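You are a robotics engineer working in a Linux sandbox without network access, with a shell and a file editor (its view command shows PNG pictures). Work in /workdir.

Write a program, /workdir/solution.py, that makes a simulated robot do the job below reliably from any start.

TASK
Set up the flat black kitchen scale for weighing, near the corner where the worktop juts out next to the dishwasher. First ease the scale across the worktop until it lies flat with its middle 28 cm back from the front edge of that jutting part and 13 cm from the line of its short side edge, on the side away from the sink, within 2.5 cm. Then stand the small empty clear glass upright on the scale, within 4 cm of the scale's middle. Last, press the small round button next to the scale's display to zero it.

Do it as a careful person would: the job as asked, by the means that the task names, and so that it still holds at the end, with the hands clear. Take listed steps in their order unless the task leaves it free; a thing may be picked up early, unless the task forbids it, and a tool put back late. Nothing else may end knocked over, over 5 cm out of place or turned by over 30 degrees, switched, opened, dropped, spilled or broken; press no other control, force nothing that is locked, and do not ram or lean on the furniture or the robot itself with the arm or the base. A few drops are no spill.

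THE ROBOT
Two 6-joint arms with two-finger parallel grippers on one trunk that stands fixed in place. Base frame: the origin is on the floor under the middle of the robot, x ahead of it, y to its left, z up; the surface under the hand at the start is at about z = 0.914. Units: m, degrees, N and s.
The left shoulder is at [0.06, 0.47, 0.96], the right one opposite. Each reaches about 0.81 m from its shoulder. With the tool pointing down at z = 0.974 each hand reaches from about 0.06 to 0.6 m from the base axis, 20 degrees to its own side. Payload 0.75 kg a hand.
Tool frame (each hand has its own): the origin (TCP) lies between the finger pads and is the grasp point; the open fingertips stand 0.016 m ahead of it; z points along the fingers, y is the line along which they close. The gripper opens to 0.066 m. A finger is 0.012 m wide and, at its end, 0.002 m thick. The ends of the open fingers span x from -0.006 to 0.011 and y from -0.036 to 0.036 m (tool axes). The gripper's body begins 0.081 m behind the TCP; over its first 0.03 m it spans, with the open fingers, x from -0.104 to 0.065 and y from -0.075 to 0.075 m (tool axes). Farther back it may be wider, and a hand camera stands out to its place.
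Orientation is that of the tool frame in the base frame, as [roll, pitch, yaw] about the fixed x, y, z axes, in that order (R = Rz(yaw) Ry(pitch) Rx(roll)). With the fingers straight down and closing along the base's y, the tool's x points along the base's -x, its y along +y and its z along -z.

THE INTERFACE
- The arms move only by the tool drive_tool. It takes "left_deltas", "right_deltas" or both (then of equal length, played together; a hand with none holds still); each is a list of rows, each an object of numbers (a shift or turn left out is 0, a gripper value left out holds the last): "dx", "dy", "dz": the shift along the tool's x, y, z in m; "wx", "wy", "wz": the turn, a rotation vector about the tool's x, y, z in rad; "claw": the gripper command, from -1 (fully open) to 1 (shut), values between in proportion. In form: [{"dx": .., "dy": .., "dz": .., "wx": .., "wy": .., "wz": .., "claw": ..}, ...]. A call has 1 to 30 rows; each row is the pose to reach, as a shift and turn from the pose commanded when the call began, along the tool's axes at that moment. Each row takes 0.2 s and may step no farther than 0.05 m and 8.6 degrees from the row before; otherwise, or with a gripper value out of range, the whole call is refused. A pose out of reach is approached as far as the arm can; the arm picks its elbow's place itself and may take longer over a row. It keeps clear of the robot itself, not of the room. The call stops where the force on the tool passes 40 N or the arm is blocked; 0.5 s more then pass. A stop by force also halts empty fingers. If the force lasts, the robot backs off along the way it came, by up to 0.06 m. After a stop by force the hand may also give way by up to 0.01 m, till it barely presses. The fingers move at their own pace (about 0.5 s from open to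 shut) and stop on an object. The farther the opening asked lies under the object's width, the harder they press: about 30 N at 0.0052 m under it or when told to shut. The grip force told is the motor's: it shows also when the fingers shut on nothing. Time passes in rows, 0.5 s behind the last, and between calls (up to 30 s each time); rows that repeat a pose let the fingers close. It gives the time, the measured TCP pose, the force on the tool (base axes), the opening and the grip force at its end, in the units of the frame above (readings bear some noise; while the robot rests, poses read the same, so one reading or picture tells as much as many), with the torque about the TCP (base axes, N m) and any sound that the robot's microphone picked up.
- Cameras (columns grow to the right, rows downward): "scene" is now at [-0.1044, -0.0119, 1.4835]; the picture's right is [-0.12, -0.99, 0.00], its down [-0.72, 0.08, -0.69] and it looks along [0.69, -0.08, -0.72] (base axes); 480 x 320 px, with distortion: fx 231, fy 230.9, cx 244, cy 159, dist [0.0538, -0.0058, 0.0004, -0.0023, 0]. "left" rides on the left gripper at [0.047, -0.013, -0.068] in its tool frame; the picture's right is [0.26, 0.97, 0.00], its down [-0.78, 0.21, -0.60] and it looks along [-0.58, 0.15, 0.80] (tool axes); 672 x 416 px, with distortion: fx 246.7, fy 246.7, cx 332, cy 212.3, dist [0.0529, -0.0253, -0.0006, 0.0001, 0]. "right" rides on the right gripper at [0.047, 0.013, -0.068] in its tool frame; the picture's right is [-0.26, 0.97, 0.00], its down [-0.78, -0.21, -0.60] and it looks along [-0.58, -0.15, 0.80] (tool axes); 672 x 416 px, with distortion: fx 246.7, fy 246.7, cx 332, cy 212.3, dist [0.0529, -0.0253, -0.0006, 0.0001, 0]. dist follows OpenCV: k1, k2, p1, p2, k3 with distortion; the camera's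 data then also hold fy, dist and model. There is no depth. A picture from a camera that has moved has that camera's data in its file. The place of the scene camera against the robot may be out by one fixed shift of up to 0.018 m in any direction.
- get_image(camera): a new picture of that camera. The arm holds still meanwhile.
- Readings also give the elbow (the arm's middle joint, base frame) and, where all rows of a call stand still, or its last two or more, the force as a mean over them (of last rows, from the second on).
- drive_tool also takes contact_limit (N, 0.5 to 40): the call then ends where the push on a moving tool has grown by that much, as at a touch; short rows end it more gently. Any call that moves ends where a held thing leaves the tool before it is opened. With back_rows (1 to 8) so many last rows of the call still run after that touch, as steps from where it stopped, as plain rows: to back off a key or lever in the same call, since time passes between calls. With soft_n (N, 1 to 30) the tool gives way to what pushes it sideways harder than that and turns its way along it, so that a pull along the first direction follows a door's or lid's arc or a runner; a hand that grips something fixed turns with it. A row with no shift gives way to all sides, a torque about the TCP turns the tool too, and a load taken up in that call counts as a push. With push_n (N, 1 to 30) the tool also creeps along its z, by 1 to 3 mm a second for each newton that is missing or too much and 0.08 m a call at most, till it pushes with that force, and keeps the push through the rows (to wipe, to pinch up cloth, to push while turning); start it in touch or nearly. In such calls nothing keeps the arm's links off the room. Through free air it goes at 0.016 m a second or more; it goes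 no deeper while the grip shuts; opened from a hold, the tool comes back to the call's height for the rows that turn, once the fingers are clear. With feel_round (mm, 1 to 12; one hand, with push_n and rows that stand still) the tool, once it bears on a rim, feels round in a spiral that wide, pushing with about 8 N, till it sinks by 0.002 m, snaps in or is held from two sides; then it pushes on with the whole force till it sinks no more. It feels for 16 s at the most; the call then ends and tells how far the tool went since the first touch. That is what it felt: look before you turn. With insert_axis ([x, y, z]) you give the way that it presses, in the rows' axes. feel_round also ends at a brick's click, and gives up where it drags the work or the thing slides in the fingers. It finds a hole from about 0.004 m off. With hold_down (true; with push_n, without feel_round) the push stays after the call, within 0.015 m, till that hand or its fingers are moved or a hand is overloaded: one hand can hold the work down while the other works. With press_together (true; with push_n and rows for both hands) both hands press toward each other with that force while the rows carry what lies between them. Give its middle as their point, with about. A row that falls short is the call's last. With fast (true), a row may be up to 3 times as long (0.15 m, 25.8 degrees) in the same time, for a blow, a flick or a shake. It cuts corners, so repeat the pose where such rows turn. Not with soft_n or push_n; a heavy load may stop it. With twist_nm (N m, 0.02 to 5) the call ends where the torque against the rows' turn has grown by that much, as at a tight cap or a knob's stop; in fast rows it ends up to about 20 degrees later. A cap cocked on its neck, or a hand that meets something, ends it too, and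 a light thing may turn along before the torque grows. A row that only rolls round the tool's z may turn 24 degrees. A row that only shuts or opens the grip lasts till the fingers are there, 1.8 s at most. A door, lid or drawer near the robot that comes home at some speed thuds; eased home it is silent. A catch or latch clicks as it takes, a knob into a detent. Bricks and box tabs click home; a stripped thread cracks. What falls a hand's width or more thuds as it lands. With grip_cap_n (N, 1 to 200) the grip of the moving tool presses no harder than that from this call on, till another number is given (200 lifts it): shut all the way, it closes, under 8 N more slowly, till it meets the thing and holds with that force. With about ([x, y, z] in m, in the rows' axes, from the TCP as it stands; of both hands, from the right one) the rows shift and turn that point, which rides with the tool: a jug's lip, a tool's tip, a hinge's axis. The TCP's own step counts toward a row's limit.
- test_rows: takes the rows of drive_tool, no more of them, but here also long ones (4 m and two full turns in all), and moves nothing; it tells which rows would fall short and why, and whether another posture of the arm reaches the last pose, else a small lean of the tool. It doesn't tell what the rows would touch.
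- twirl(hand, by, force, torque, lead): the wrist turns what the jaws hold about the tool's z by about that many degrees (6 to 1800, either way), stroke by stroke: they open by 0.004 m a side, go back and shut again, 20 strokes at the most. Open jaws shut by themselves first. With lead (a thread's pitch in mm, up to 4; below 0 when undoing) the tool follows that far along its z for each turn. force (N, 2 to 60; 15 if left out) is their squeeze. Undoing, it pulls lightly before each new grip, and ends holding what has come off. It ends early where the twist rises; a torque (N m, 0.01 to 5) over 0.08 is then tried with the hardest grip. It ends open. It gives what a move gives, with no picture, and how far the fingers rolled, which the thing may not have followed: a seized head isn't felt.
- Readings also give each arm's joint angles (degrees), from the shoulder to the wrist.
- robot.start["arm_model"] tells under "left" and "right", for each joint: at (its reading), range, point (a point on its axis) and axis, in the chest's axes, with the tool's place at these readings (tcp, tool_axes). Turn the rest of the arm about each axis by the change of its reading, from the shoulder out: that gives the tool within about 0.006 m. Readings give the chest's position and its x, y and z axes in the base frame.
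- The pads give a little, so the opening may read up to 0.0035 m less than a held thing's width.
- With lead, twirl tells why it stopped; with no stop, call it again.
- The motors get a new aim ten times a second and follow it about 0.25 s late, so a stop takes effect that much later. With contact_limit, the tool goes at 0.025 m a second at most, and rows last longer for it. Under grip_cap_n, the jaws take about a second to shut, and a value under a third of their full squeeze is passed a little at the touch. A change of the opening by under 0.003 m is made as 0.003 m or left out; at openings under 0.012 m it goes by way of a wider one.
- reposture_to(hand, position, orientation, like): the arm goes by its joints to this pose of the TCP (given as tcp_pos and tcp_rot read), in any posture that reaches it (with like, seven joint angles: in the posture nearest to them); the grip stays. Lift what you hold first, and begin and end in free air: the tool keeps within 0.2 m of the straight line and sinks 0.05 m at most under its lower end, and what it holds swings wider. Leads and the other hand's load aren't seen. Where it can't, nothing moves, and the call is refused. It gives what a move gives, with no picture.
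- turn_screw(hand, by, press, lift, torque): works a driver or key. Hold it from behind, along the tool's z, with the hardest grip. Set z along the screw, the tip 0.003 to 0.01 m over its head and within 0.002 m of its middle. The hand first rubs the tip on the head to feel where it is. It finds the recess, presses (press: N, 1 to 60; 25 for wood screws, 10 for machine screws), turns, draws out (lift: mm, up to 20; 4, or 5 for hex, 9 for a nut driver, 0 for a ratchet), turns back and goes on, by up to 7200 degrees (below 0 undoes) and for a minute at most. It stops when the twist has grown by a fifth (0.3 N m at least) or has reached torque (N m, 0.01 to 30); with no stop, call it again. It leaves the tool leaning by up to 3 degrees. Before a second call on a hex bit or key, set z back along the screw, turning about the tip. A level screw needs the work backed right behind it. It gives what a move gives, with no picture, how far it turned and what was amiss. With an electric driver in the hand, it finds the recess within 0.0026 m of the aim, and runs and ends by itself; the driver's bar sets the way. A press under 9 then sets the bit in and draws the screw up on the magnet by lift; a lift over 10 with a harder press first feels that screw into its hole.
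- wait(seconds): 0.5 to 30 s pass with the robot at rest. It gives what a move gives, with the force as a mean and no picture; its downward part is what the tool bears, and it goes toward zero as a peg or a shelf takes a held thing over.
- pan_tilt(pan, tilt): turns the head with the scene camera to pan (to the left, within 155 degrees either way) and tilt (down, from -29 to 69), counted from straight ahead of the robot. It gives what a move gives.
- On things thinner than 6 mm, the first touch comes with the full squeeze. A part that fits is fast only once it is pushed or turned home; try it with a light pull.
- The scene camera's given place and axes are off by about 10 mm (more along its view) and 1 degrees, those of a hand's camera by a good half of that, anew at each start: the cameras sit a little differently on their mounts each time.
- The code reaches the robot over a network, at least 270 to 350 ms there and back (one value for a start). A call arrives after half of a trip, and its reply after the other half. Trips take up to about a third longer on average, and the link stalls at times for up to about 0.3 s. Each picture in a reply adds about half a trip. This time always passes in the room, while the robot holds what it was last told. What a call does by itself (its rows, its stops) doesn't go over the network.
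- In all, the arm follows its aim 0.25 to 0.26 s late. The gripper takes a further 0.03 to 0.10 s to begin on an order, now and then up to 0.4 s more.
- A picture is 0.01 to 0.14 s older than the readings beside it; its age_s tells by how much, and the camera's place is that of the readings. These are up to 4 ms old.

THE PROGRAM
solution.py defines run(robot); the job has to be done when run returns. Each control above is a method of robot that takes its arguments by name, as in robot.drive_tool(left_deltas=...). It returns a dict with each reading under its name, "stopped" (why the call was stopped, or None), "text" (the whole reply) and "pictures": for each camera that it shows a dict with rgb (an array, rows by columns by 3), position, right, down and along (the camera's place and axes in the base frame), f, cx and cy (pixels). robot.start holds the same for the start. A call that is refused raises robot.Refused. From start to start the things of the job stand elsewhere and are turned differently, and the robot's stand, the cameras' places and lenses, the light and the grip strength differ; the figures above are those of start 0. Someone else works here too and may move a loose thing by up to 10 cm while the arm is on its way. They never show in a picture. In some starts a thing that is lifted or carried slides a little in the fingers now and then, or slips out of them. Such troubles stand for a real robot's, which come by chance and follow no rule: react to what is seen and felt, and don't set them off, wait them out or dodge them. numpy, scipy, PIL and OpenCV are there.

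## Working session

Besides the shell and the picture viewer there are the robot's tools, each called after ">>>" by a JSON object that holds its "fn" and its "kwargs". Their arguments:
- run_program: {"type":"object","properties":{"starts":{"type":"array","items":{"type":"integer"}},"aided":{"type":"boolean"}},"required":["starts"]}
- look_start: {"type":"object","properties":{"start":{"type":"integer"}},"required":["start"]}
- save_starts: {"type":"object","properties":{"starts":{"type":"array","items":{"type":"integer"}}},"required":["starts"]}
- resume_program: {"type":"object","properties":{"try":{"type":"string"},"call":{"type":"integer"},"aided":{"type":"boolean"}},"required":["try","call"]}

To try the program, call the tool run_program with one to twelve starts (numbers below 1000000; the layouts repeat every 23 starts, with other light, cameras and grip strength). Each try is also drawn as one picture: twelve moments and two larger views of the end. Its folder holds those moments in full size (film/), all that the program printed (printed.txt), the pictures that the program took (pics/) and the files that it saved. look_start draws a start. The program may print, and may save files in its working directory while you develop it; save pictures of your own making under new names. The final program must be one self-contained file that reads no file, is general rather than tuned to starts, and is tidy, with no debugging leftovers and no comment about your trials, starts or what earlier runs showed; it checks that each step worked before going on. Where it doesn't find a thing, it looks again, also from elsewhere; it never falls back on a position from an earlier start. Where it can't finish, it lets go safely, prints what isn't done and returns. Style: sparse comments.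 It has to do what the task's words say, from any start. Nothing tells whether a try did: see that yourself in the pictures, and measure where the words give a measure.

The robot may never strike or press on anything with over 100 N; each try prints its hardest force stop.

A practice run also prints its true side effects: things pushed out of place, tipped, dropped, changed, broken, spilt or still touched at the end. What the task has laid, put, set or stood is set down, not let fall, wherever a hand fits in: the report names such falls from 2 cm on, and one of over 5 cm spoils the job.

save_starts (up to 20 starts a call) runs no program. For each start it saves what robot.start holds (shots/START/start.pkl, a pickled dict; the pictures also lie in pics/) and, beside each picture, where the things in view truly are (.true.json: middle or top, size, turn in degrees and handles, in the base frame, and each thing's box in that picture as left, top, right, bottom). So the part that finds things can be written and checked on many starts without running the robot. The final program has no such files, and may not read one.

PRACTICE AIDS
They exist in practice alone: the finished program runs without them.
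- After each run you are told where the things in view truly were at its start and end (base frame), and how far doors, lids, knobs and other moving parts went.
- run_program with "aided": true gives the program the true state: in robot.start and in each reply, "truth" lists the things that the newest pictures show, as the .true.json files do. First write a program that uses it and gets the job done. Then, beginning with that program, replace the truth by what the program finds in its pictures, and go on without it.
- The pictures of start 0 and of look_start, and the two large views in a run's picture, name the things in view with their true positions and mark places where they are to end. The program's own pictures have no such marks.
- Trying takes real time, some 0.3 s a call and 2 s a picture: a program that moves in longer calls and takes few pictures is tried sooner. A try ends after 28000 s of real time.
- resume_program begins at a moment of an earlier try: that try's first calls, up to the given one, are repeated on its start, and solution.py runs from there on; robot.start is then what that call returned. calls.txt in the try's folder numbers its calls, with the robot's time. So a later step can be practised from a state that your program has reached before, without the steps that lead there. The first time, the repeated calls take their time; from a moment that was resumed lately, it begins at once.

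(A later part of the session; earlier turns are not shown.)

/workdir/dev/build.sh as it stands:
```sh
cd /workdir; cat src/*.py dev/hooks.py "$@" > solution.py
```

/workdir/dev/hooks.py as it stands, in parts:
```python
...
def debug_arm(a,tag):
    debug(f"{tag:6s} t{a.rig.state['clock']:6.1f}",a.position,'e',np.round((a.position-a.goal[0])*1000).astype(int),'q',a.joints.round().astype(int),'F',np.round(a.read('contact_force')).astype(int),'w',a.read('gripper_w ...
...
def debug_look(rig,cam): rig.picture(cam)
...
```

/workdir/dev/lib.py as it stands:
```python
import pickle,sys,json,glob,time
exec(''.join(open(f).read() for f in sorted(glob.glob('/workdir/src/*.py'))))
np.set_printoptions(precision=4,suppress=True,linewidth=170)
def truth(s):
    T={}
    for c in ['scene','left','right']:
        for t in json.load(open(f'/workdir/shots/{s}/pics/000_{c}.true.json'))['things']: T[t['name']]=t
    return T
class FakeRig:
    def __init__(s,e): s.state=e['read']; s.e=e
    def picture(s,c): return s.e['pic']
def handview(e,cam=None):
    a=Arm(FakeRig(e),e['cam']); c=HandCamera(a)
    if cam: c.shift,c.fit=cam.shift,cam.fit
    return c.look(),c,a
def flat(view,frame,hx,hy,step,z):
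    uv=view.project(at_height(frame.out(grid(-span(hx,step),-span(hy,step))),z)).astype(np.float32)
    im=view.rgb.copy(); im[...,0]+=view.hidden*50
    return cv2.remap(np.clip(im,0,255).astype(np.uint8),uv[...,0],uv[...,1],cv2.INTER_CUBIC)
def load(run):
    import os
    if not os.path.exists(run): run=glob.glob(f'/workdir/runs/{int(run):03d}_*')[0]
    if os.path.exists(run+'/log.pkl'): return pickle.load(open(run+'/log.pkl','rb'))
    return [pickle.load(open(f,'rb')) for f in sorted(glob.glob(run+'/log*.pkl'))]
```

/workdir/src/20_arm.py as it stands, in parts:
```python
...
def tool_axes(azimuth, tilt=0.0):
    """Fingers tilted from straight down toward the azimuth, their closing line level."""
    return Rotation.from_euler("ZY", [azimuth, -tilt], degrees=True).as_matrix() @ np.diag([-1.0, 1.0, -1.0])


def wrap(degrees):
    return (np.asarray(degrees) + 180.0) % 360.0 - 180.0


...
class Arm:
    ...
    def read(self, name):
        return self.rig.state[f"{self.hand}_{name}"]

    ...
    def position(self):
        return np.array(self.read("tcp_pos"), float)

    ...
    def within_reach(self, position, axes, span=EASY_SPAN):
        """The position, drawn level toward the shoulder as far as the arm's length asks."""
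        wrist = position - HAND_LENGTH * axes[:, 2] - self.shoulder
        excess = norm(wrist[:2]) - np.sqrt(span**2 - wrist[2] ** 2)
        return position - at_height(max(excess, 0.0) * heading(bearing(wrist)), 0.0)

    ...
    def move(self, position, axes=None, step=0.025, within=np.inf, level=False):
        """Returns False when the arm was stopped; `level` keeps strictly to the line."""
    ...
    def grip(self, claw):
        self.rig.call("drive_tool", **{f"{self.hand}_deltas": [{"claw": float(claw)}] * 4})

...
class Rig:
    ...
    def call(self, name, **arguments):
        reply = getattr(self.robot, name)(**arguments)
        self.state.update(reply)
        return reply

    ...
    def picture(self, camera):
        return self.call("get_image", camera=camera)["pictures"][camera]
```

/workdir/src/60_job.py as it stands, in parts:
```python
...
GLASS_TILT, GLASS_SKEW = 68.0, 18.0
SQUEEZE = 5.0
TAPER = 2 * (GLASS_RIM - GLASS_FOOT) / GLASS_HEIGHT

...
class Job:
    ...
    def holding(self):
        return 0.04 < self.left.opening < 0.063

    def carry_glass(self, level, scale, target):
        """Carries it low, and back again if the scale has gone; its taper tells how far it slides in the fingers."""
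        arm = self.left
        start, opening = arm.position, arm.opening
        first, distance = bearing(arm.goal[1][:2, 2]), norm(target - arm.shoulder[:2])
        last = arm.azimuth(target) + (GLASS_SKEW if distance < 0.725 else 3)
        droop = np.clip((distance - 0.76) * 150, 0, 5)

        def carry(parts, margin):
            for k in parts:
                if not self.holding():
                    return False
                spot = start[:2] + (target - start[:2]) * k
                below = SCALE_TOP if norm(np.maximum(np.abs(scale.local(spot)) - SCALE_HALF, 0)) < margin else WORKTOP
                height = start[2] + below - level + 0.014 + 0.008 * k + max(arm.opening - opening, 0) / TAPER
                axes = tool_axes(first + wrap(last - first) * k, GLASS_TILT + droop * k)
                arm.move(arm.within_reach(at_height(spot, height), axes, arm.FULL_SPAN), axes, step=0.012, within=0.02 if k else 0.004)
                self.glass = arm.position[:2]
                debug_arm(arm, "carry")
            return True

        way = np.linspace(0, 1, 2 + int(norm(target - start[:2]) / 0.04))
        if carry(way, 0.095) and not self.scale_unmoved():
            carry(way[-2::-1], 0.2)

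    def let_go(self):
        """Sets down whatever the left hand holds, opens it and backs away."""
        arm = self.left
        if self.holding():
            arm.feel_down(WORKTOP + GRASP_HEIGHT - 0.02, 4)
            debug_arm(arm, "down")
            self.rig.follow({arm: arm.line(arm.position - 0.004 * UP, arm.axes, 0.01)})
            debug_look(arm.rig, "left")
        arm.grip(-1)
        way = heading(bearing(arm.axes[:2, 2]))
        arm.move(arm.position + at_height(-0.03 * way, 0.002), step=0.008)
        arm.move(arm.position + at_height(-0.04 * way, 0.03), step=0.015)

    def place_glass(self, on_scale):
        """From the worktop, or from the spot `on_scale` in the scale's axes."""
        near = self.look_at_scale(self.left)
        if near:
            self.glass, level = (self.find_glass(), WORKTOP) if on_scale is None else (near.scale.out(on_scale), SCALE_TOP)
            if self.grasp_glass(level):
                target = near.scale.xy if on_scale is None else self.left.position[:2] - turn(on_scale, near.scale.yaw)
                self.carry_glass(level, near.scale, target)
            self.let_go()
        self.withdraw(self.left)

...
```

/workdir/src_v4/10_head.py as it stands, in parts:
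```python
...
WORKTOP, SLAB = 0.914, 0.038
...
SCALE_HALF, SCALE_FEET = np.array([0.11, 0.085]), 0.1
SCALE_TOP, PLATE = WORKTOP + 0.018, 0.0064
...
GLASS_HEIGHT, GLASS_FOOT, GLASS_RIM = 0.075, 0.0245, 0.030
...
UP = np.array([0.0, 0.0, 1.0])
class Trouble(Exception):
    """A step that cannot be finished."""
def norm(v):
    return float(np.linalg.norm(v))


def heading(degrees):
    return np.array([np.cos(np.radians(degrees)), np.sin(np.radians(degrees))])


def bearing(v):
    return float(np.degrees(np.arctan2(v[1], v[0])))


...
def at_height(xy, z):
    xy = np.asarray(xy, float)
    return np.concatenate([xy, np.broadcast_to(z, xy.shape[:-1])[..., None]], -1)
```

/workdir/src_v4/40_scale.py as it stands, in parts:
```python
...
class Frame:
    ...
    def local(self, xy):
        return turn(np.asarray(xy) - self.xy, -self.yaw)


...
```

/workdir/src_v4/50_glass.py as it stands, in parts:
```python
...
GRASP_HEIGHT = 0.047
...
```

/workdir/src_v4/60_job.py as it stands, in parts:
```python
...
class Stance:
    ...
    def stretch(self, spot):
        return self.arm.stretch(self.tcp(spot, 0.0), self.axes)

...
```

```bash
cd /workdir && grep -n -A22 "] grasp" runs/032_start100/dbg.txt | cut -c1-190; cat dev/show.py
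```

```text
60:[16] grasp  t 200.9 [0.5192 0.2432 0.9626] e [-1  1 -1] q [ -35   12  122  129   29 -143] F [-12   7   2] w 0.066
61-[16] shut   t 202.7 [0.5209 0.2418 0.9631] e [1 0 0] q [ -35   12  121  129   29 -142] F [-7  3  3] w 0.055
62-[17]    TRUTH left scale[ 0.506 -0.122  0.923]y-90t0 glass[0.509 0.226 0.953]y-154t4
63-[17] carry  t 205.5 [0.5204 0.2421 0.9771] e [-1  0  0] q [ -35   10  120  124   27 -137] F [ 12 -10  -5] w 0.055
64-[17] carry  t 207.1 [0.5195 0.206  0.9754] e [ 0  0 -2] q [ -38   12  117  124   26 -135] F [-10   9  -1] w 0.055
65-[17] carry  t 208.7 [0.5181 0.1693 0.9782] e [ 0  0 -1] q [ -40   15  113  123   24 -134] F [-11   9   0] w 0.055
66-[17] carry  t 210.2 [0.5169 0.1339 0.9797] e [0 0 0] q [ -43   17  108  122   22 -131] F [-11   9   0] w 0.055
67-[17] carry  t 211.8 [0.5167 0.0977 0.9798] e [1 0 0] q [ -45   20  103  121   20 -130] F [-12  10   0] w 0.055
68-[17] carry  t 213.4 [0.5135 0.0608 0.9801] e [-1 -1 -1] q [ -47   24   97  116   18 -123] F [-12  11   1] w 0.055
69-[17] carry  t 215.9 [0.5129 0.0247 1.0003] e [ 0 -1  0] q [ -49   26   90  104   14 -110] F [-7 10  3] w 0.057
70-[17] carry  t 218.1 [ 0.5134 -0.0074  1.0145] e [ 2  3 -3] q [-50  28  82  78  12 -82] F [-10  14   3] w 0.057
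71-[17] carry  t 219.8 [ 0.5095 -0.0479  1.0175] e [-1 -1  0] q [-52  33  73  57  11 -60] F [-10  14   3] w 0.057
72-[17] carry  t 222.0 [ 0.5103 -0.0817  1.0161] e [ 1  1 -2] q [-53  39  63  32  13 -34] F [-10  20   0] w 0.057
73-[17] carry  t 226.0 [ 0.5093 -0.1181  1.0164] e [ 1  1 -2] q [-54  46  50  14  16 -15] F [ 3 -4  6] w 0.057
74-[18]    TRUTH scene scale[ 0.506 -0.125  0.923]y-90t0 glass[ 0.495 -0.118  0.972]y177t6
75-[18] unmoved 0.95
76-[18] felt [-0.  -0.  -0.   0.1  0.1  0.1]
77-[18] down   t 233.1 [ 0.5084 -0.1192  1.0161] e [ 0  1 15] q [-54  46  50  13  16 -14] F [-4  6  8] w 0.057
78-[19]    TRUTH left scale[ 0.506 -0.125  0.923]y-90t0 glass[ 0.494 -0.12   0.972]y177t6
79-[20]    TRUTH scene scale[ 0.506 -0.125  0.923]y-90t0 glass[ 0.491 -0.103  0.97 ]y-167t0
80-[20] scale error [-0.0062  0.0037] [ 0.5138 -0.1327] 0.488 -0.359 True
81-[21] close right 0.75 (array([ 0.5084, -0.1234]), 0.0049, array([ 1. , -0.2, -2.8])) [ 0.0083 -0.0073  0.0054] 0.785
82-[21] on scale [-0.016   0.0224] 0.493
exec(open('/workdir/dev/lib.py').read())
L=load(sys.argv[1])
idx=[int(a) for a in sys.argv[2:]] or range(len(L))
ims=[]
for i in idx:
    e=L[i]; im=e['pic']['rgb']
    if e['cam']!='scene': im=im[::-1,::-1]
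    im=cv2.resize(np.ascontiguousarray(im),(672,416) if e['cam']!='scene' else (624,416),interpolation=cv2.INTER_CUBIC)
    im=cv2.copyMakeBorder(im,0,0,0,672-im.shape[1],cv2.BORDER_CONSTANT)
    cv2.putText(im,f"{i} {e['cam']} {e['tag']}",(3,15),0,0.5,(255,0,0),1); ims.append(im)
if len(ims)%2: ims.append(ims[0]*0)
cv2.imwrite('/workdir/pics/v.png',np.vstack([np.hstack(ims[i:i+2]) for i in range(0,len(ims),2)])[:,:,::-1])
```

```bash
cd /workdir && python3 dev/show.py runs/032_start100 16 17 18 19
```

```text
(no output)
```

View /workdir/pics/v.png

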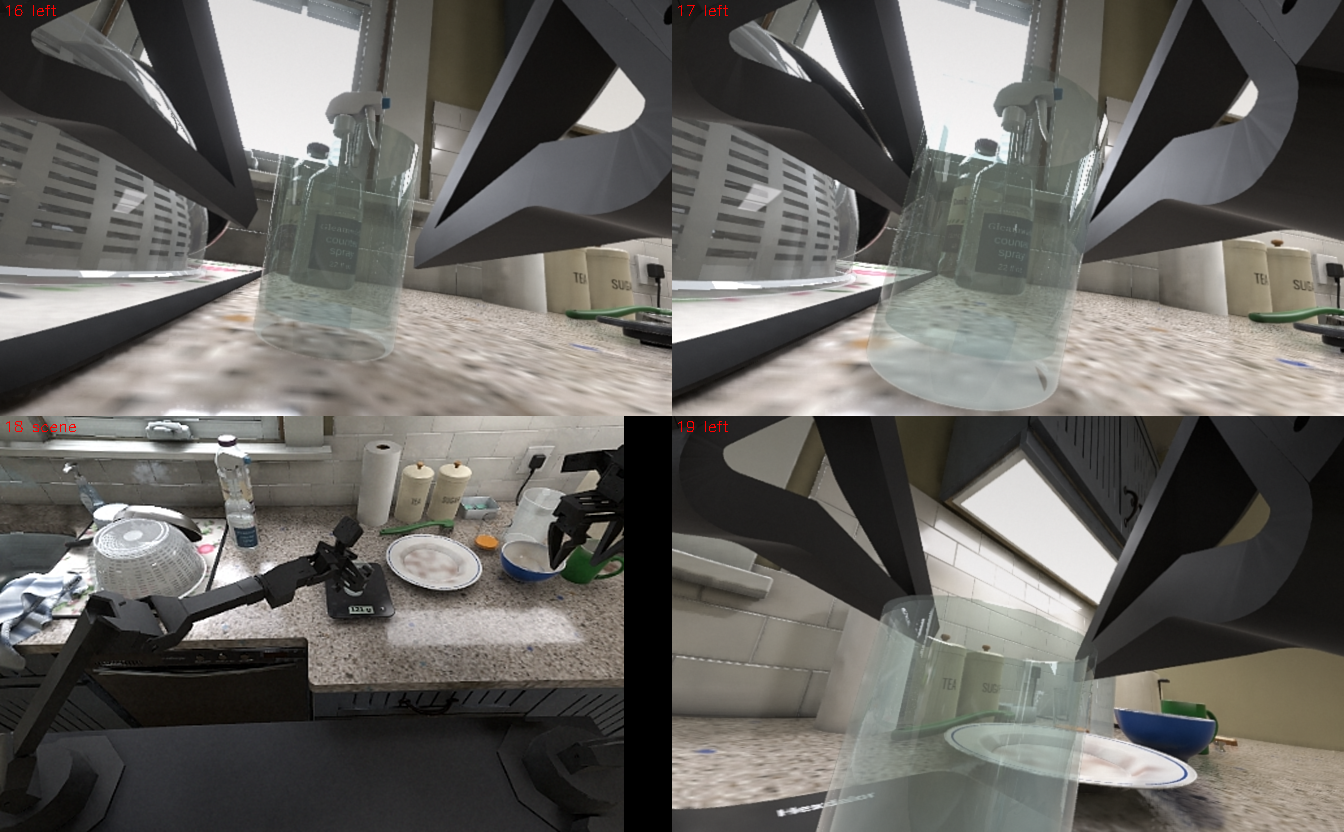

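```bash
cd /workdir && for r in 028_start51 020_start19; do echo $r; grep -A20 "] shut" runs/$r/dbg.txt | cut -c1-170; done; grep -l "w 0.057" runs/*/dbg.txt
```

```text
028_start51
[24] shut   t 390.4 [0.63   0.2049 0.956 ] e [-1 -1 -1] q [ -32   30   92  106   25 -119] F [-10   6   3] w 0.055
[25]    TRUTH left scale[ 0.619 -0.112  0.923]y-81t0 glass[0.633 0.205 0.952]y-122t2
[25] carry  t 393.1 [0.6313 0.2054 0.9715] e [1 1 1] q [ -32   29   91  102   24 -114] F [ 9 -4 -8] w 0.055
[25] carry  t 395.2 [0.632  0.1652 0.973 ] e [ 2 -1  2] q [ -35   32   86  101   22 -111] F [-14  11   2] w 0.056
[25] carry  t 396.8 [0.6274 0.127  0.9786] e [-2 -1 -4] q [ -37   33   82   97   20 -106] F [-14   9   1] w 0.056
[25] carry  t 398.4 [0.63   0.0898 0.9847] e [1 1 1] q [-39  37  75  92  18 -99] F [-14  10   3] w 0.056
[25] carry  t 400.1 [0.6291 0.0504 1.002 ] e [ 0  0 -1] q [-41  40  67  77  16 -82] F [-13  12   3] w 0.056
[25] carry  t 401.7 [0.6285 0.012  1.0037] e [-1  0  0] q [-42  44  58  61  14 -64] F [-13  13   4] w 0.057
[25] carry  t 407.5 [ 0.628  -0.0258  0.9997] e [-1  1 -6] q [-44  51  47  42  15 -45] F [ 0 -2  3] w 0.056
[25] carry  t 420.0 [ 0.63   -0.0655  1.0009] e [ 1  0 -2] q [-45  62  25  18  22 -19] F [ 3 -6  4] w 0.054
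[25] carry  t 423.4 [ 0.6156 -0.0879  1.0004] e [2 0 4] q [-46  65  21   9  21 -10] F [ 4 -4  6] w 0.054
[26]    TRUTH scene scale[ 0.619 -0.112  0.923]y-81t0 glass[ 0.612 -0.081  0.973]y-151t11
[26] unmoved 0.912
[26] felt [ 0.1  0.1 -0.1 -0.   0.1  0.1]
[26] down   t 430.3 [ 0.6136 -0.0883  1.0001] e [ 0  1 22] q [-46  64  24  11  19 -11] F [-11  16   6] w 0.054
[27]    TRUTH left scale[ 0.619 -0.112  0.923]y-81t0 glass[ 0.61  -0.082  0.973]y-151t10
[28]    TRUTH scene scale[ 0.619 -0.112  0.923]y-81t0 glass[ 0.608 -0.088  0.97 ]y-146t0
[28] scale error [-0.0157 -0.0096] [ 0.6086 -0.1186] 10.0 0.301 True
[29] close right 0.75 (array([ 0.6196, -0.1075]), 0.0062, array([ 4.2,  1.1, -3. ])) [-0.0011  0.0053  0.0068] 0.788
[29] on scale [-0.0096  0.024 ] 0.51
[30] button 1.0 (array([ 0.617 , -0.1101]), 0.0025457544071358917, array([ 3.9973,  0.797 , -3.3925]))
020_start19
[13] shut   t 147.0 [0.5097 0.1103 0.9618] e [ 0 -2 -2] q [ -48   22  105  112   29 -127] F [-9  8  3] w 0.055
[14]    TRUTH left scale[ 0.505 -0.123  0.923]y-91t0 glass[0.523 0.129 0.952]y-45t0
[14] carry  t 149.8 [0.5113 0.1101 0.9763] e [2 0 1] q [ -48   20  104  108   28 -122] F [  2   0 -10] w 0.055
[14] carry  t 151.3 [0.5104 0.0781 0.9782] e [1 3 1] q [ -49   23   99  107   25 -119] F [-9 11  2] w 0.056
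[14] carry  t 152.9 [0.5065 0.0399 0.9989] e [-2 -1 -5] q [ -51   24   92   95   22 -105] F [-8 11  0] w 0.056
[14] carry  t 154.3 [0.507  0.0063 1.0032] e [ 0  0 -2] q [ -51   28   86   92   18 -100] F [-9 12  1] w 0.056
[14] carry  t 155.8 [ 0.506  -0.0288  1.006 ] e [-1  0  0] q [-53  32  79  81  15 -86] F [-9 12  1] w 0.056
[14] carry  t 157.6 [ 0.5067 -0.0639  1.0079] e [ 1 -1  1] q [-53  36  70  61  12 -65] F [-8 13  4] w 0.056
[14] carry  t 159.8 [ 0.506  -0.0958  1.0055] e [ 1  2 -3] q [-54  42  60  36  14 -38] F [-7 12  2] w 0.056
[14] carry  t 167.9 [ 0.5033 -0.1312  1.0027] e [-1  2 -7] q [-55  49  48  13  16 -14] F [ 2 -4  4] w 0.056
[15]    TRUTH scene scale[ 0.505 -0.123  0.923]y-91t0 glass[ 0.513 -0.116  0.97 ]y-84t1
[15] unmoved 0.977
[15] felt [-0.1 -0.   0.1 -0.  -0.3 -0.   0.1]
[15] down   t 175.8 [ 0.505  -0.1343  1.0029] e [ 1 -2 15] q [-55  49  48  14  14 -15] F [ 1 -1 10] w 0.056
[16]    TRUTH left scale[ 0.505 -0.123  0.923]y-91t0 glass[ 0.515 -0.119  0.97 ]y-84t1
[17]    TRUTH scene scale[ 0.505 -0.123  0.923]y-91t0 glass[ 0.516 -0.118  0.97 ]y-86t0
[17] scale error [-0.003   0.0015] [ 0.4809 -0.1245] -1.153 -0.25 True
[18] close right 0.659 (array([ 0.5077, -0.119 ]), 0.0005, array([3.6, 1.8, 0.4])) [-0.0033 -0.003   0.0053] 0.763
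[18] on scale [0.0064 0.0024] 0.531
[19] button 0.75 (array([ 0.5066, -0.1155]), -0.0017287986300309477, array([ 3.519 ,  1.7599, -0.1393]))
[19] on scale [0.0136 0.0056] 0.348
runs/028_start51/dbg.txt
runs/032_start100/dbg.txt
```

```bash
cd /workdir && for d in runs/0{17,19,20,21,22,28,32}_*; do echo -n "$(basename $d) "; grep -E "\] (shut|carry|down) " $d/dbg.txt | awk '{printf "%d ", $NF*1000+0.5}'; echo; done; python3 - <<'EOF'
import pickle,glob
e=pickle.load(open('/workdir/runs/032_start100/log019.pkl','rb'))
print({k:v for k,v in e['read'].items() if 'left' in k or k=='text'})
EOF
```

```text
017_start0 55 55 55 55 55 55 55 55 55 55 55 
017_start1 55 55 55 55 55 55 55 55 55 55 55 55 
017_start10 54 54 54 54 54 54 54 54 54 54 54 
017_start2 55 56 56 56 56 56 56 56 56 56 55 56 
017_start3 55 55 55 55 55 55 55 55 55 55 55 
017_start9 54 54 54 54 54 54 54 54 54 54 54 
019_start11 56 56 56 56 56 56 56 56 56 56 56 
019_start12 54 54 54 54 54 54 54 53 53 53 53 
019_start4 55 55 55 55 55 55 55 55 55 55 55 56 56 56 56 56 
019_start6 55 55 55 55 55 55 55 55 55 55 55 55 
019_start7 55 55 55 55 55 55 55 55 55 55 55 55 
019_start8 55 55 55 55 55 55 55 55 55 55 55 55 
020_start11 56 56 56 56 56 56 56 56 56 56 56 
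020_start13 
020_start14 55 55 55 55 55 55 55 55 55 55 55 55 
020_start15 55 55 55 55 55 55 55 55 55 55 55 55 55 55 55 
020_start16 54 54 54 54 54 54 54 54 54 54 
020_start17 54 54 54 54 54 54 54 54 54 54 
020_start18 54 54 54 54 54 54 54 54 54 54 56 56 55 55 55 
020_start19 55 55 56 56 56 56 56 56 56 56 
021_start13 55 55 54 54 54 54 54 54 54 54 
021_start17 55 55 55 55 55 55 55 55 55 
021_start20 55 55 55 55 55 55 55 55 55 55 
021_start21 55 55 55 55 55 55 55 55 55 55 55 55 
021_start22 54 54 54 54 55 55 55 55 55 55 55 
022_start25 55 55 55 55 55 55 55 55 55 55 55 55 
022_start26 55 55 55 55 55 55 55 55 55 55 55 
022_start28 55 55 55 55 55 55 55 55 55 55 55 
022_start40 54 54 54 54 54 54 54 54 54 54 
028_start33 54 54 54 54 54 54 54 54 54 54 54 
028_start43 55 55 54 54 54 54 54 54 54 54 
028_start51 55 55 56 56 56 56 57 56 54 54 54 
028_start63 
032_start100 55 55 55 55 55 55 55 57 57 57 57 57 57 
032_start101 54 54 54 54 54 54 54 54 54 54 54 
032_start102 54 54 54 54 54 54 54 54 54 54 54 
032_start103 55 55 55 55 55 55 55 55 55 55 55 
032_start104 54 54 54 54 54 54 53 53 53 53 53 
032_start105 56 56 56 56 56 56 56 56 56 56 
032_start106 55 55 55 55 55 55 55 55 55 55 55 55 
032_start107 55 55 55 55 55 55 55 55 55 55 55 
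{'text': 'taken', 'left_tcp_pos': [0.5084, -0.1195, 1.0162], 'left_tcp_rot': [179.2, 68.3, 129.1], 'left_contact_force': [5.5, -7.5, 5.8], 'left_torque': [0.13, 0.23, 0.0], 'left_gripper_width': 0.0571, 'left_gripper_force': 33.4, 'left_joint angles': [53.6, 46.1, 0.0, 50.5, -12.6, 15.5, 13.1], 'left_elbow': [0.213, 0.2631, 1.1251], "left joints allow a turn about the tool's z of": [190.0, -160.0], 'left_mean force': [-8.68, 4.41, 2.14]}
```

```bash
cd /workdir && for d in runs/020_start19 runs/028_start51 runs/032_start10{0,1,2,4} runs/021_start22 runs/017_start2; do echo -n "$(basename $d) "; awk '$1>0 && $NF<0.06 && $NF>0.04 {printf "%.1f ", $NF*1000}' $d/lag.txt; echo; done
```

```text
020_start19 55.1 55.1 56.2 56.2 56.2 56.2 56.2 56.2 56.2 
028_start51 54.8 54.8 56.4 56.4 56.4 56.4 56.5 56.0 54.2 54.2 
032_start100 54.8 54.8 54.8 54.8 54.8 54.8 54.8 57.2 57.2 57.1 57.1 57.1 
032_start101 54.2 54.2 54.2 54.2 54.2 54.2 54.2 54.2 54.2 54.2 
032_start102 54.2 54.2 54.2 54.2 54.2 54.2 54.2 54.2 54.2 54.2 
032_start104 54.1 54.1 54.1 54.1 54.1 54.1 53.1 53.1 53.1 52.8 
021_start22 54.2 54.2 54.2 54.2 54.6 54.6 54.6 54.6 54.6 54.6 
017_start2 54.6 56.4 56.4 56.4 56.4 56.4 56.4 56.4 56.4 56.4 56.4 55.2 
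```

```bash
cd /workdir && python3 - <<'EOF'
import glob,re,numpy as np
for d in sorted(glob.glob('runs/0[123]*')):
    try: t=open(d+'/dbg.txt').read()
    except: continue
    if int(d[5:8])<17: continue
    def rows(k): return [[float(x) for x in re.findall(r'-?\d+\.?\d*',l.split(k)[1])] for l in t.split('\n') if re.match(r'\[\d+\] '+k+' ',l)]
    s,dn,c=rows('shut'),rows('down'),rows('carry')
    if not s or not dn: continue
    s,dn=s[0],dn[0]; c=[r for r in c if r[0]<dn[0]]
    w=[float(l.split()[-1]) for l in open(d+'/lag.txt') if float(l.split()[0])>0 and .04<float(l.split()[-1])<.06]
    print(d[5:], 'grasp z %.3f'%s[3],'rise at contact %.0f'%((dn[3]-s[3]-.018)*1000),'sunk %.0f'%((c[-1][3]-dn[3])*1000),'dw %.1f'%((max(w[:len(c)])-w[0])*1000),'q3',dn[9])
EOF
```

```text
017_start0 grasp z 0.960 rise at contact 15 sunk 2 dw 0.0 q3 52.0
017_start1 grasp z 0.964 rise at contact -1 sunk 17 dw 0.0 q3 53.0
017_start10 grasp z 0.958 rise at contact 12 sunk 12 dw 0.0 q3 58.0
017_start2 grasp z 0.959 rise at contact 31 sunk -2 dw 1.8 q3 27.0
017_start3 grasp z 0.968 rise at contact 16 sunk 4 dw 0.0 q3 31.0
017_start9 grasp z 0.966 rise at contact -8 sunk 22 dw 0.0 q3 55.0
019_start11 grasp z 0.966 rise at contact 4 sunk 20 dw 0.0 q3 58.0
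019_start12 grasp z 0.961 rise at contact -2 sunk 9 dw 0.0 q3 36.0
019_start4 grasp z 0.960 rise at contact 9 sunk 13 dw 0.0 q3 52.0
019_start6 grasp z 0.959 rise at contact 3 sunk 17 dw 0.0 q3 50.0
019_start7 grasp z 0.961 rise at contact 4 sunk 17 dw 0.0 q3 49.0
019_start8 grasp z 0.962 rise at contact -1 sunk 18 dw 0.0 q3 57.0
020_start11 grasp z 0.965 rise at contact 3 sunk 9 dw 0.0 q3 53.0
020_start14 grasp z 0.965 rise at contact -4 sunk 23 dw 0.0 q3 56.0
020_start15 grasp z 0.965 rise at contact -3 sunk 26 dw 0.0 q3 66.0
020_start16 grasp z 0.966 rise at contact -6 sunk 27 dw 0.0 q3 32.0
020_start17 grasp z 0.969 rise at contact 20 sunk 2 dw 0.0 q3 29.0
020_start18 grasp z 0.965 rise at contact -6 sunk 24 dw 0.0 q3 57.0
020_start19 grasp z 0.962 rise at contact 23 sunk -0 dw 1.1 q3 48.0
021_start13 grasp z 0.964 rise at contact -0 sunk 20 dw 0.0 q3 38.0
021_start17 grasp z 0.970 rise at contact 7 sunk 11 dw 0.0 q3 28.0
021_start20 grasp z 0.967 rise at contact -5 sunk 25 dw 0.0 q3 54.0
021_start21 grasp z 0.962 rise at contact 4 sunk 12 dw 0.0 q3 26.0
021_start22 grasp z 0.959 rise at contact 2 sunk 15 dw 0.4 q3 30.0
022_start25 grasp z 0.959 rise at contact 3 sunk 15 dw 0.0 q3 34.0
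022_start26 grasp z 0.970 rise at contact -13 sunk 34 dw 0.0 q3 20.0
022_start28 grasp z 0.954 rise at contact 10 sunk 14 dw 0.0 q3 23.0
022_start40 grasp z 0.972 rise at contact -13 sunk 30 dw 0.0 q3 20.0
023_start63 grasp z 0.971 rise at contact -16 sunk 33 dw 0.0 q3 25.0
024_start23 grasp z 0.963 rise at contact -6 sunk 25 dw 0.0 q3 58.0
028_start33 grasp z 0.956 rise at contact 13 sunk 6 dw 0.0 q3 55.0
028_start43 grasp z 0.968 rise at contact -7 sunk 26 dw 0.0 q3 54.0
028_start51 grasp z 0.956 rise at contact 26 sunk 0 dw 1.7 q3 24.0
032_start100 grasp z 0.963 rise at contact 35 sunk 0 dw 2.4 q3 50.0
032_start101 grasp z 0.966 rise at contact -10 sunk 29 dw 0.0 q3 51.0
032_start102 grasp z 0.957 rise at contact 12 sunk 9 dw 0.0 q3 56.0
032_start103 grasp z 0.962 rise at contact 5 sunk 15 dw 0.2 q3 52.0
032_start104 grasp z 0.961 rise at contact -5 sunk 29 dw 0.0 q3 34.0
032_start105 grasp z 0.966 rise at contact -1 sunk 21 dw 0.0 q3 36.0
032_start106 grasp z 0.964 rise at contact -5 sunk 27 dw 0.0 q3 53.0
032_start107 grasp z 0.966 rise at contact -5 sunk 26 dw 0.0 q3 61.0
```

```bash
cd /workdir && awk '$2>222 && $2<245' runs/032_start100/calls.txt | cut -c1-150; awk '$2>420 && $2<442' runs/028_start51/calls.txt | cut -c1-100
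```

```text
136 226.0 s drive_tool
137 226.3 s get_image
138 227.7 s drive_tool
139 228.7 s drive_tool
140 229.7 s drive_tool
141 230.9 s drive_tool
142 232.0 s drive_tool
143 233.1 s drive_tool
144 234.1 s drive_tool
145 234.4 s get_image
146 236.5 s drive_tool
147 241.0 s drive_tool
148 242.8 s drive_tool
149 244.4 s drive_tool
228 423.4 s drive_tool
229 423.8 s get_image
230 425.0 s drive_tool
231 426.0 s drive_tool
232 427.0 s drive_tool
233 428.0 s drive_tool
234 429.0 s drive_tool
235 430.3 s drive_tool
236 431.3 s drive_tool
237 431.6 s get_image
238 433.4 s drive_tool
239 440.2 s drive_tool
```

```bash
cd /workdir && python3 - <<'EOF'
p='src/60_job.py'
s=open(p).read()
old=s[s.index("        def carry(parts, margin):"):s.index("        way = np.linspace(0, 1, 2 + int(norm(target - start[:2]) / 0.04))")]
new='''        def carry(parts, margin):
            for k in parts:
                if not self.holding():
                    return False
                openings.append(arm.opening)
                spot = start[:2] + (target - start[:2]) * k
                below = SCALE_TOP if norm(np.maximum(np.abs(scale.local(spot)) - SCALE_HALF, 0)) < margin else WORKTOP
                slid = min(SLIDE_PER_OPENING * (max(openings) - openings[0]), 0.03)
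                height = below + (1 - k) * (start[2] - level) + k * (GRASP_HEIGHT + 0.008) + 0.014 + slid
                axes = tool_axes(first + wrap(last - first) * k, GLASS_TILT + droop * k)
                arm.move(arm.within_reach(at_height(spot, height), axes, arm.FULL_SPAN), axes, step=0.012, within=0.02 if k else 0.004)
                self.glass = arm.position[:2]
                debug_arm(arm, "carry")
            return True

'''
s=s.replace(old,new).replace("start, opening = arm.position, arm.opening","start, openings = arm.position, []")
s=s.replace("TAPER = 2 * (GLASS_RIM - GLASS_FOOT) / GLASS_HEIGHT","SLIDE_PER_OPENING = 13.0")
open(p,'w').write(s)
EOF
cat > dev/x5.py <<'EOF'
def run(robot):
    job=Job(robot); a=job.left; rig=job.rig
    def see(t): debug_arm(a,t); rig.picture('left')
    see('start')
    for c in (0.3,0.0,-0.75,-0.87,-1):
        if c<-0.5: a.grip(c); see('open')
    way=heading(bearing(a.axes[:2,2]))
    for k in range(8):
        d=a.axes.T@at_height(-0.005*way,0.0005)
        rig.call('drive_tool',left_deltas=[dict(zip(('dx','dy','dz'),map(float,d)))]); see('back')
EOF
sh dev/build.sh dev/x5.py
```

```text
(no output)
```

>>> {"fn": "resume_program", "kwargs": {"try": "032_start100", "call": 145, "aided": true}}

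```text
start 100: the program ran to its end; ended at 254 s after 23 calls; force stops 0; side effects: juice glass is still touched; picture: runs/033_start100/film.png
truly, at the start (base frame, m): kitchen scale middle [0.392, -0.089, 0.923], turned -90.0 degrees; near end of the bench top [0.655, -0.045, 0.914], turned -90.0 degrees; juice glass middle [0.508, 0.223, 0.952], turned -155.0 degrees; kitchen scale tare button middle [0.306, -0.144, 0.933], slid to -0.0 (shut 0.0, open 0.002); dishwasher start button middle [0.377, 0.182, 0.808], slid to -0.0 (shut 0.0, open 0.003); dishwasher quick button middle [0.377, 0.24, 0.808], slid to -0.0 (shut 0.0, open 0.003); dishwasher power button middle [0.377, 0.298, 0.808], slid to -0.0 (shut 0.0, open 0.003); used dinner plate middle [0.615, -0.36, 0.926], turned -90.0 degrees; cutlery drawer middle [0.526, -0.289, 0.751], slid to 0.0 (shut 0.0, open 0.59); spray trigger middle [0.715, 0.165, 1.144], turned to -0.0 degrees (shut 0.0, open 22.0)
truly, at the end (base frame, m): kitchen scale middle [0.506, -0.125, 0.923], turned -90.0 degrees; near end of the bench top [0.655, -0.045, 0.914], turned -90.0 degrees; juice glass middle [0.489, -0.117, 0.97], turned -177.0 degrees; kitchen scale tare button middle [0.421, -0.18, 0.933], slid to -0.0 (shut 0.0, open 0.002); used dinner plate middle [0.615, -0.36, 0.926], turned -90.0 degrees; cutlery drawer middle [0.526, -0.289, 0.751], slid to 0.0 (shut 0.0, open 0.59); dishwasher start button middle [0.377, 0.182, 0.808], slid to -0.0 (shut 0.0, open 0.003); used cereal bowl middle [0.56, -0.6, 0.948], turned -90.0 degrees; spray trigger middle [0.715, 0.165, 1.144], turned to -0.0 degrees (shut 0.0, open 22.0); dishwasher quick button middle [0.377, 0.24, 0.808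], slid to -0.0 (shut 0.0, open 0.003); spray bottle middle [0.728, 0.193, 1.053], turned -115.0 degrees; dish brush middle [0.8, -0.365, 0.934], turned -88.0 degrees; dishwasher power button middle [0.377, 0.298, 0.808], slid to -0.0 (shut 0.0, open 0.003)
truly, parts that move: kitchen scale tare button slides from 0 (shut) to 2 (open) mm: -0 at the start, -0 to -0 on the way, -0 at the end; dishwasher start button slides from 0 (shut) to 3 (open) mm: -0 at the start, -0 to -0 on the way, -0 at the end; dishwasher quick button slides from 0 (shut) to 3 (open) mm: -0 at the start, -0 to -0 on the way, -0 at the end; dishwasher power button slides from 0 (shut) to 3 (open) mm: -0 at the start, -0 to -0 on the way, -0 at the end; cutlery drawer slides from 0 (shut) to 590 (open) mm: 0 at the start, 0 to 0 on the way, 0 at the end; spray trigger turns from 0 (shut) to 22 (open) degrees: -0 at the start, -0 to -0 on the way, -0 at the end; utensil drawer slides from 0 (shut) to 590 (open) mm: 0 at the start, 0 to 0 on the way, 0 at the end
```

```bash
cd /workdir && cat runs/033_*/dbg.txt | cut -c1-170; python3 dev/show.py runs/033_start100 0 3 5 7 9 11
```

```text
[-1] start  t 234.4 [ 0.5086 -0.1196  1.0164] e [0 0 0] q [-54  46  50  13  16 -14] F [ 6 -7  7] w 0.057
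[0]    TRUTH left scale[ 0.506 -0.125  0.923]y-90t0 glass[ 0.494 -0.12   0.972]y177t6
[0] open   t 236.8 [ 0.5085 -0.1196  1.0138] e [ 0  0 -3] q [-54  46  51  13  15 -13] F [ 5 -4  5] w 0.058
[1]    TRUTH left scale[ 0.506 -0.125  0.923]y-90t0 glass[ 0.493 -0.118  0.97 ]y176t0
[1] open   t 238.9 [ 0.5081 -0.1197  1.0132] e [-1  0 -3] q [-54  46  51  13  15 -13] F [ 2 -4  3] w 0.062
[2] open   t 241.2 [ 0.5075 -0.1198  1.0123] e [-1  0 -4] q [-54  46  51  13  15 -14] F [0 3 2] w 0.066
[3] back   t 242.8 [ 0.5054 -0.1161  0.9961] e [ -3   4 -20] q [-54  46  53  15  14 -15] F [ 13 -19   3] w 0.066
[4]    TRUTH left scale[ 0.506 -0.125  0.923]y-90t0 glass[ 0.492 -0.118  0.97 ]y176t0
[4] back   t 244.3 [ 0.5029 -0.1129  0.9837] e [ -6   7 -33] q [-54  46  56  16  14 -16] F [ 16 -24  -2] w 0.066
[5]    TRUTH left scale[ 0.506 -0.125  0.923]y-90t0 glass[ 0.491 -0.119  0.97 ]y177t0
[5] back   t 245.8 [ 0.5001 -0.109   0.9844] e [ -9  11 -32] q [-54  44  58  17  13 -17] F [ 15 -24  -2] w 0.066
[6]    TRUTH left scale[ 0.506 -0.125  0.923]y-90t0 glass[ 0.491 -0.118  0.97 ]y178t0
[6] back   t 247.3 [ 0.4966 -0.105   0.9854] e [-12  15 -31] q [-54  43  60  19  12 -19] F [ 15 -24  -3] w 0.066
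[7]    TRUTH left scale[ 0.506 -0.125  0.923]y-90t0 glass[ 0.49  -0.118  0.97 ]y179t0
[7] back   t 248.9 [ 0.4936 -0.1007  0.9866] e [-15  19 -30] q [-54  42  62  21  11 -21] F [ 14 -23  -2] w 0.066
[8]    TRUTH left scale[ 0.506 -0.125  0.923]y-90t0 glass[ 0.49  -0.118  0.97 ]y-180t0
[8] back   t 250.4 [ 0.4902 -0.0968  0.987 ] e [-18  23 -29] q [-54  41  65  23  10 -23] F [ 13 -23  -3] w 0.066
[9]    TRUTH left scale[ 0.506 -0.125  0.923]y-90t0 glass[ 0.489 -0.118  0.97 ]y-179t0
[9] back   t 251.9 [ 0.4867 -0.0925  0.988 ] e [-22  27 -28] q [-54  39  67  25   9 -26] F [ 10 -21  -3] w 0.066
[10]    TRUTH left scale[ 0.506 -0.125  0.923]y-90t0 glass[ 0.489 -0.117  0.97 ]y-177t0
[10] back   t 253.4 [ 0.4835 -0.0889  0.9898] e [-25  31 -27] q [-54  38  69  28   8 -28] F [ 11 -19  -4] w 0.066
```

View /workdir/pics/v.png

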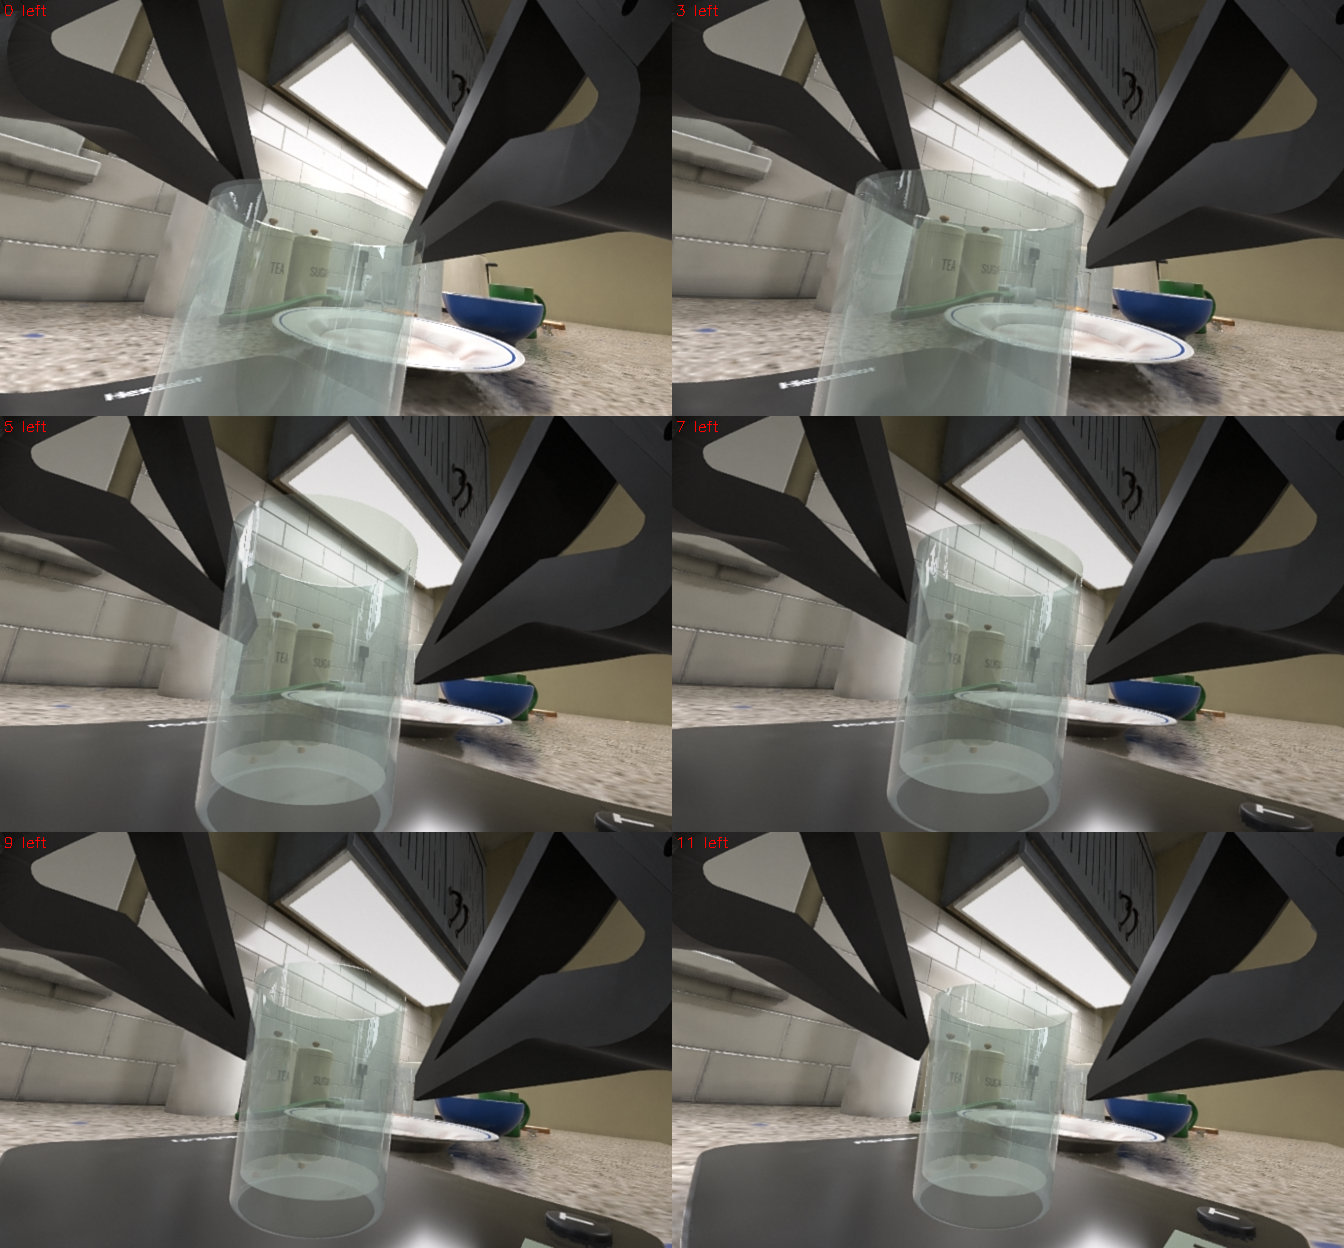

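```bash
cd /workdir && python3 - <<'EOF'
p='src/60_job.py'
s=open(p).read()
old=s[s.index("        way = heading(bearing(arm.axes[:2, 2]))\n        arm.move(arm.position + at_height(-0.03 * way"):s.index("    def place_glass")]
new='''        arm.move(arm.within_reach(arm.position + 0.05 * UP, arm.axes, arm.stretch(arm.position, arm.axes)), step=0.008, level=True)
        debug_arm(arm, "off")
        debug_look(arm.rig, "left")

'''
s=s.replace(old,new).replace('"""Sets down whatever the left hand holds, opens it and backs away."""','"""Sets down whatever the left hand holds, opens it and lifts it clear."""')
open(p,'w').write(s)
EOF
cat > dev/x6.py <<'EOF'
_grasp=Job.grasp_glass
def _rim(self,level):
    ok=_grasp(self,level)
    if ok:
        a=self.left; a.grip(-1); a.move(a.position+0.024*UP,step=0.008,within=0.002,level=True); a.grip(1); debug_arm(a,'rim')
    return ok
Job.grasp_glass=_rim
_carry=Job.carry_glass
def _c(self,level,scale,target):
    global GRASP_HEIGHT
    GRASP_HEIGHT+=0.024; _carry(self,level,scale,target); GRASP_HEIGHT-=0.024
Job.carry_glass=_c
def _stop(self,*a): raise Trouble('no press')
Job.press_button=_stop
EOF
sh dev/build.sh dev/x6.py; for r in 032_start100 032_start104 022_start28; do grep reposture runs/$r/calls.txt | tr '\n' ';'; echo; done
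```

```text
1 2.0 s reposture_to;2 3.8 s reposture_to;36 53.9 s reposture_to;70 105.4 s reposture_to;102 159.0 s reposture_to;151 252.4 s reposture_to;176 294.8 s reposture_to;180 310.8 s reposture_to;
1 2.0 s reposture_to;2 4.1 s reposture_to;39 61.9 s reposture_to;101 184.7 s reposture_to;123 228.7 s reposture_to;128 249.1 s reposture_to;
1 1.9 s reposture_to;2 3.8 s reposture_to;14 34.5 s reposture_to;47 84.6 s reposture_to;76 127.5 s reposture_to;122 242.8 s reposture_to;150 289.2 s reposture_to;155 299.4 s reposture_to;
```

>>> {"fn": "resume_program", "kwargs": {"try": "032_start100", "call": 102, "aided": true}}

```text
start 100: the program ran to its end; ended at 358 s after 100 calls; force stops 0; side effects: none; picture: runs/034_start100/film.png
truly, at the start (base frame, m): kitchen scale middle [0.392, -0.089, 0.923], turned -90.0 degrees; near end of the bench top [0.655, -0.045, 0.914], turned -90.0 degrees; juice glass middle [0.508, 0.223, 0.952], turned -155.0 degrees; kitchen scale tare button middle [0.306, -0.144, 0.933], slid to -0.0 (shut 0.0, open 0.002); dishwasher start button middle [0.377, 0.182, 0.808], slid to -0.0 (shut 0.0, open 0.003); dishwasher quick button middle [0.377, 0.24, 0.808], slid to -0.0 (shut 0.0, open 0.003); dishwasher power button middle [0.377, 0.298, 0.808], slid to -0.0 (shut 0.0, open 0.003); used dinner plate middle [0.615, -0.36, 0.926], turned -90.0 degrees; cutlery drawer middle [0.526, -0.289, 0.751], slid to 0.0 (shut 0.0, open 0.59); spray trigger middle [0.715, 0.165, 1.144], turned to -0.0 degrees (shut 0.0, open 22.0)
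truly, at the end (base frame, m): kitchen scale middle [0.506, -0.122, 0.923], turned -90.0 degrees; near end of the bench top [0.655, -0.045, 0.914], turned -90.0 degrees; juice glass middle [0.495, -0.129, 0.97], turned 173.0 degrees; kitchen scale tare button middle [0.42, -0.177, 0.933], slid to -0.0 (shut 0.0, open 0.002); salad spinner bowl middle [0.588, 0.442, 0.984], turned -90.0 degrees; salad spinner basket middle [0.588, 0.442, 0.977], turned -90.0 degrees; used cereal bowl middle [0.56, -0.6, 0.948], turned -90.0 degrees; striped tea towel middle [0.478, 0.698, 0.929], its own corners [[0.507, 0.805, 0.843], [0.314, 0.666, 0.861], [0.511, 0.6, 0.921], [0.376, 0.711, 0.941]], 25% lying open; dishwasher power button middle [0.377, 0.298, 0.808], slid to -0.0 (shut 0.0, open 0.003); used dinner plate middle [0.615, -0.36, 0.926], turned -90.0 degrees; dishwasher quick button middle [0.377, 0.24, 0.808], slid to -0.0 (shut 0.0, open 0.003); frying pan middle [0.699, 0.52, 0.986], turned 77.0 degrees; printed drying mat middle [0.666, 0.503, 0.917], turned -90.0 degrees; used coffee mug middle [0.54, -0.76, 0.961], turned -130.0 degrees; dishwasher start button middle [0.377, 0.182, 0.808], slid to -0.0 (shut 0.0, open 0.003)
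truly, parts that move: kitchen scale tare button slides from 0 (shut) to 2 (open) mm: -0 at the start, -0 to -0 on the way, -0 at the end; dishwasher start button slides from 0 (shut) to 3 (open) mm: -0 at the start, -0 to -0 on the way, -0 at the end; dishwasher quick button slides from 0 (shut) to 3 (open) mm: -0 at the start, -0 to -0 on the way, -0 at the end; dishwasher power button slides from 0 (shut) to 3 (open) mm: -0 at the start, -0 to -0 on the way, -0 at the end; cutlery drawer slides from 0 (shut) to 590 (open) mm: 0 at the start, 0 to 0 on the way, 0 at the end; spray trigger turns from 0 (shut) to 22 (open) degrees: -0 at the start, -0 to -0 on the way, -0 at the end; utensil drawer slides from 0 (shut) to 590 (open) mm: 0 at the start, 0 to 0 on the way, 0 at the end
Not done: no press
```

>>> {"fn": "resume_program", "kwargs": {"try": "032_start104", "call": 39, "aided": true}}

```text
start 104: the program ran to its end; ended at 198 s after 59 calls; force stops 0; side effects: none; picture: runs/035_start104/film.png
truly, at the start (base frame, m): kitchen scale middle [0.459, -0.102, 0.923], turned -90.0 degrees; near end of the bench top [0.705, -0.045, 0.914], turned -90.0 degrees; juice glass middle [0.615, 0.194, 0.952], turned 166.0 degrees; kitchen scale tare button middle [0.373, -0.157, 0.933], slid to -0.0 (shut 0.0, open 0.002); dishwasher start button middle [0.427, 0.182, 0.808], slid to -0.0 (shut 0.0, open 0.003); dishwasher quick button middle [0.427, 0.24, 0.808], slid to -0.0 (shut 0.0, open 0.003); dishwasher power button middle [0.427, 0.298, 0.808], slid to -0.0 (shut 0.0, open 0.003)
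truly, at the end (base frame, m): kitchen scale middle [0.557, -0.114, 0.923], turned -90.0 degrees; near end of the bench top [0.705, -0.045, 0.914], turned -90.0 degrees; juice glass middle [0.57, -0.114, 0.97], turned 128.0 degrees; kitchen scale tare button middle [0.471, -0.168, 0.933], slid to -0.0 (shut 0.0, open 0.002); salad spinner bowl middle [0.638, 0.442, 0.984], turned -90.0 degrees; salad spinner basket middle [0.638, 0.442, 0.977], turned -90.0 degrees; used cereal bowl middle [0.61, -0.6, 0.948], turned -90.0 degrees; striped tea towel middle [0.528, 0.698, 0.929], its own corners [[0.557, 0.805, 0.843], [0.364, 0.665, 0.861], [0.561, 0.6, 0.921], [0.426, 0.711, 0.941]], 25% lying open; used dinner plate middle [0.665, -0.36, 0.926], turned -90.0 degrees
truly, parts that move: kitchen scale tare button slides from 0 (shut) to 2 (open) mm: -0 at the start, -0 to -0 on the way, -0 at the end; dishwasher start button slides from 0 (shut) to 3 (open) mm: -0 at the start, -0 to -0 on the way, -0 at the end; dishwasher quick button slides from 0 (shut) to 3 (open) mm: -0 at the start, -0 to -0 on the way, -0 at the end; dishwasher power button slides from 0 (shut) to 3 (open) mm: -0 at the start, -0 to -0 on the way, -0 at the end; cutlery drawer slides from 0 (shut) to 590 (open) mm: 0 at the start, 0 to 0 on the way, 0 at the end; utensil drawer slides from 0 (shut) to 590 (open) mm: 0 at the start, 0 to 0 on the way, 0 at the end; spray trigger turns from 0 (shut) to 22 (open) degrees: -0 at the start, -0 to -0 on the way, -0 at the end
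Not done: no press
```

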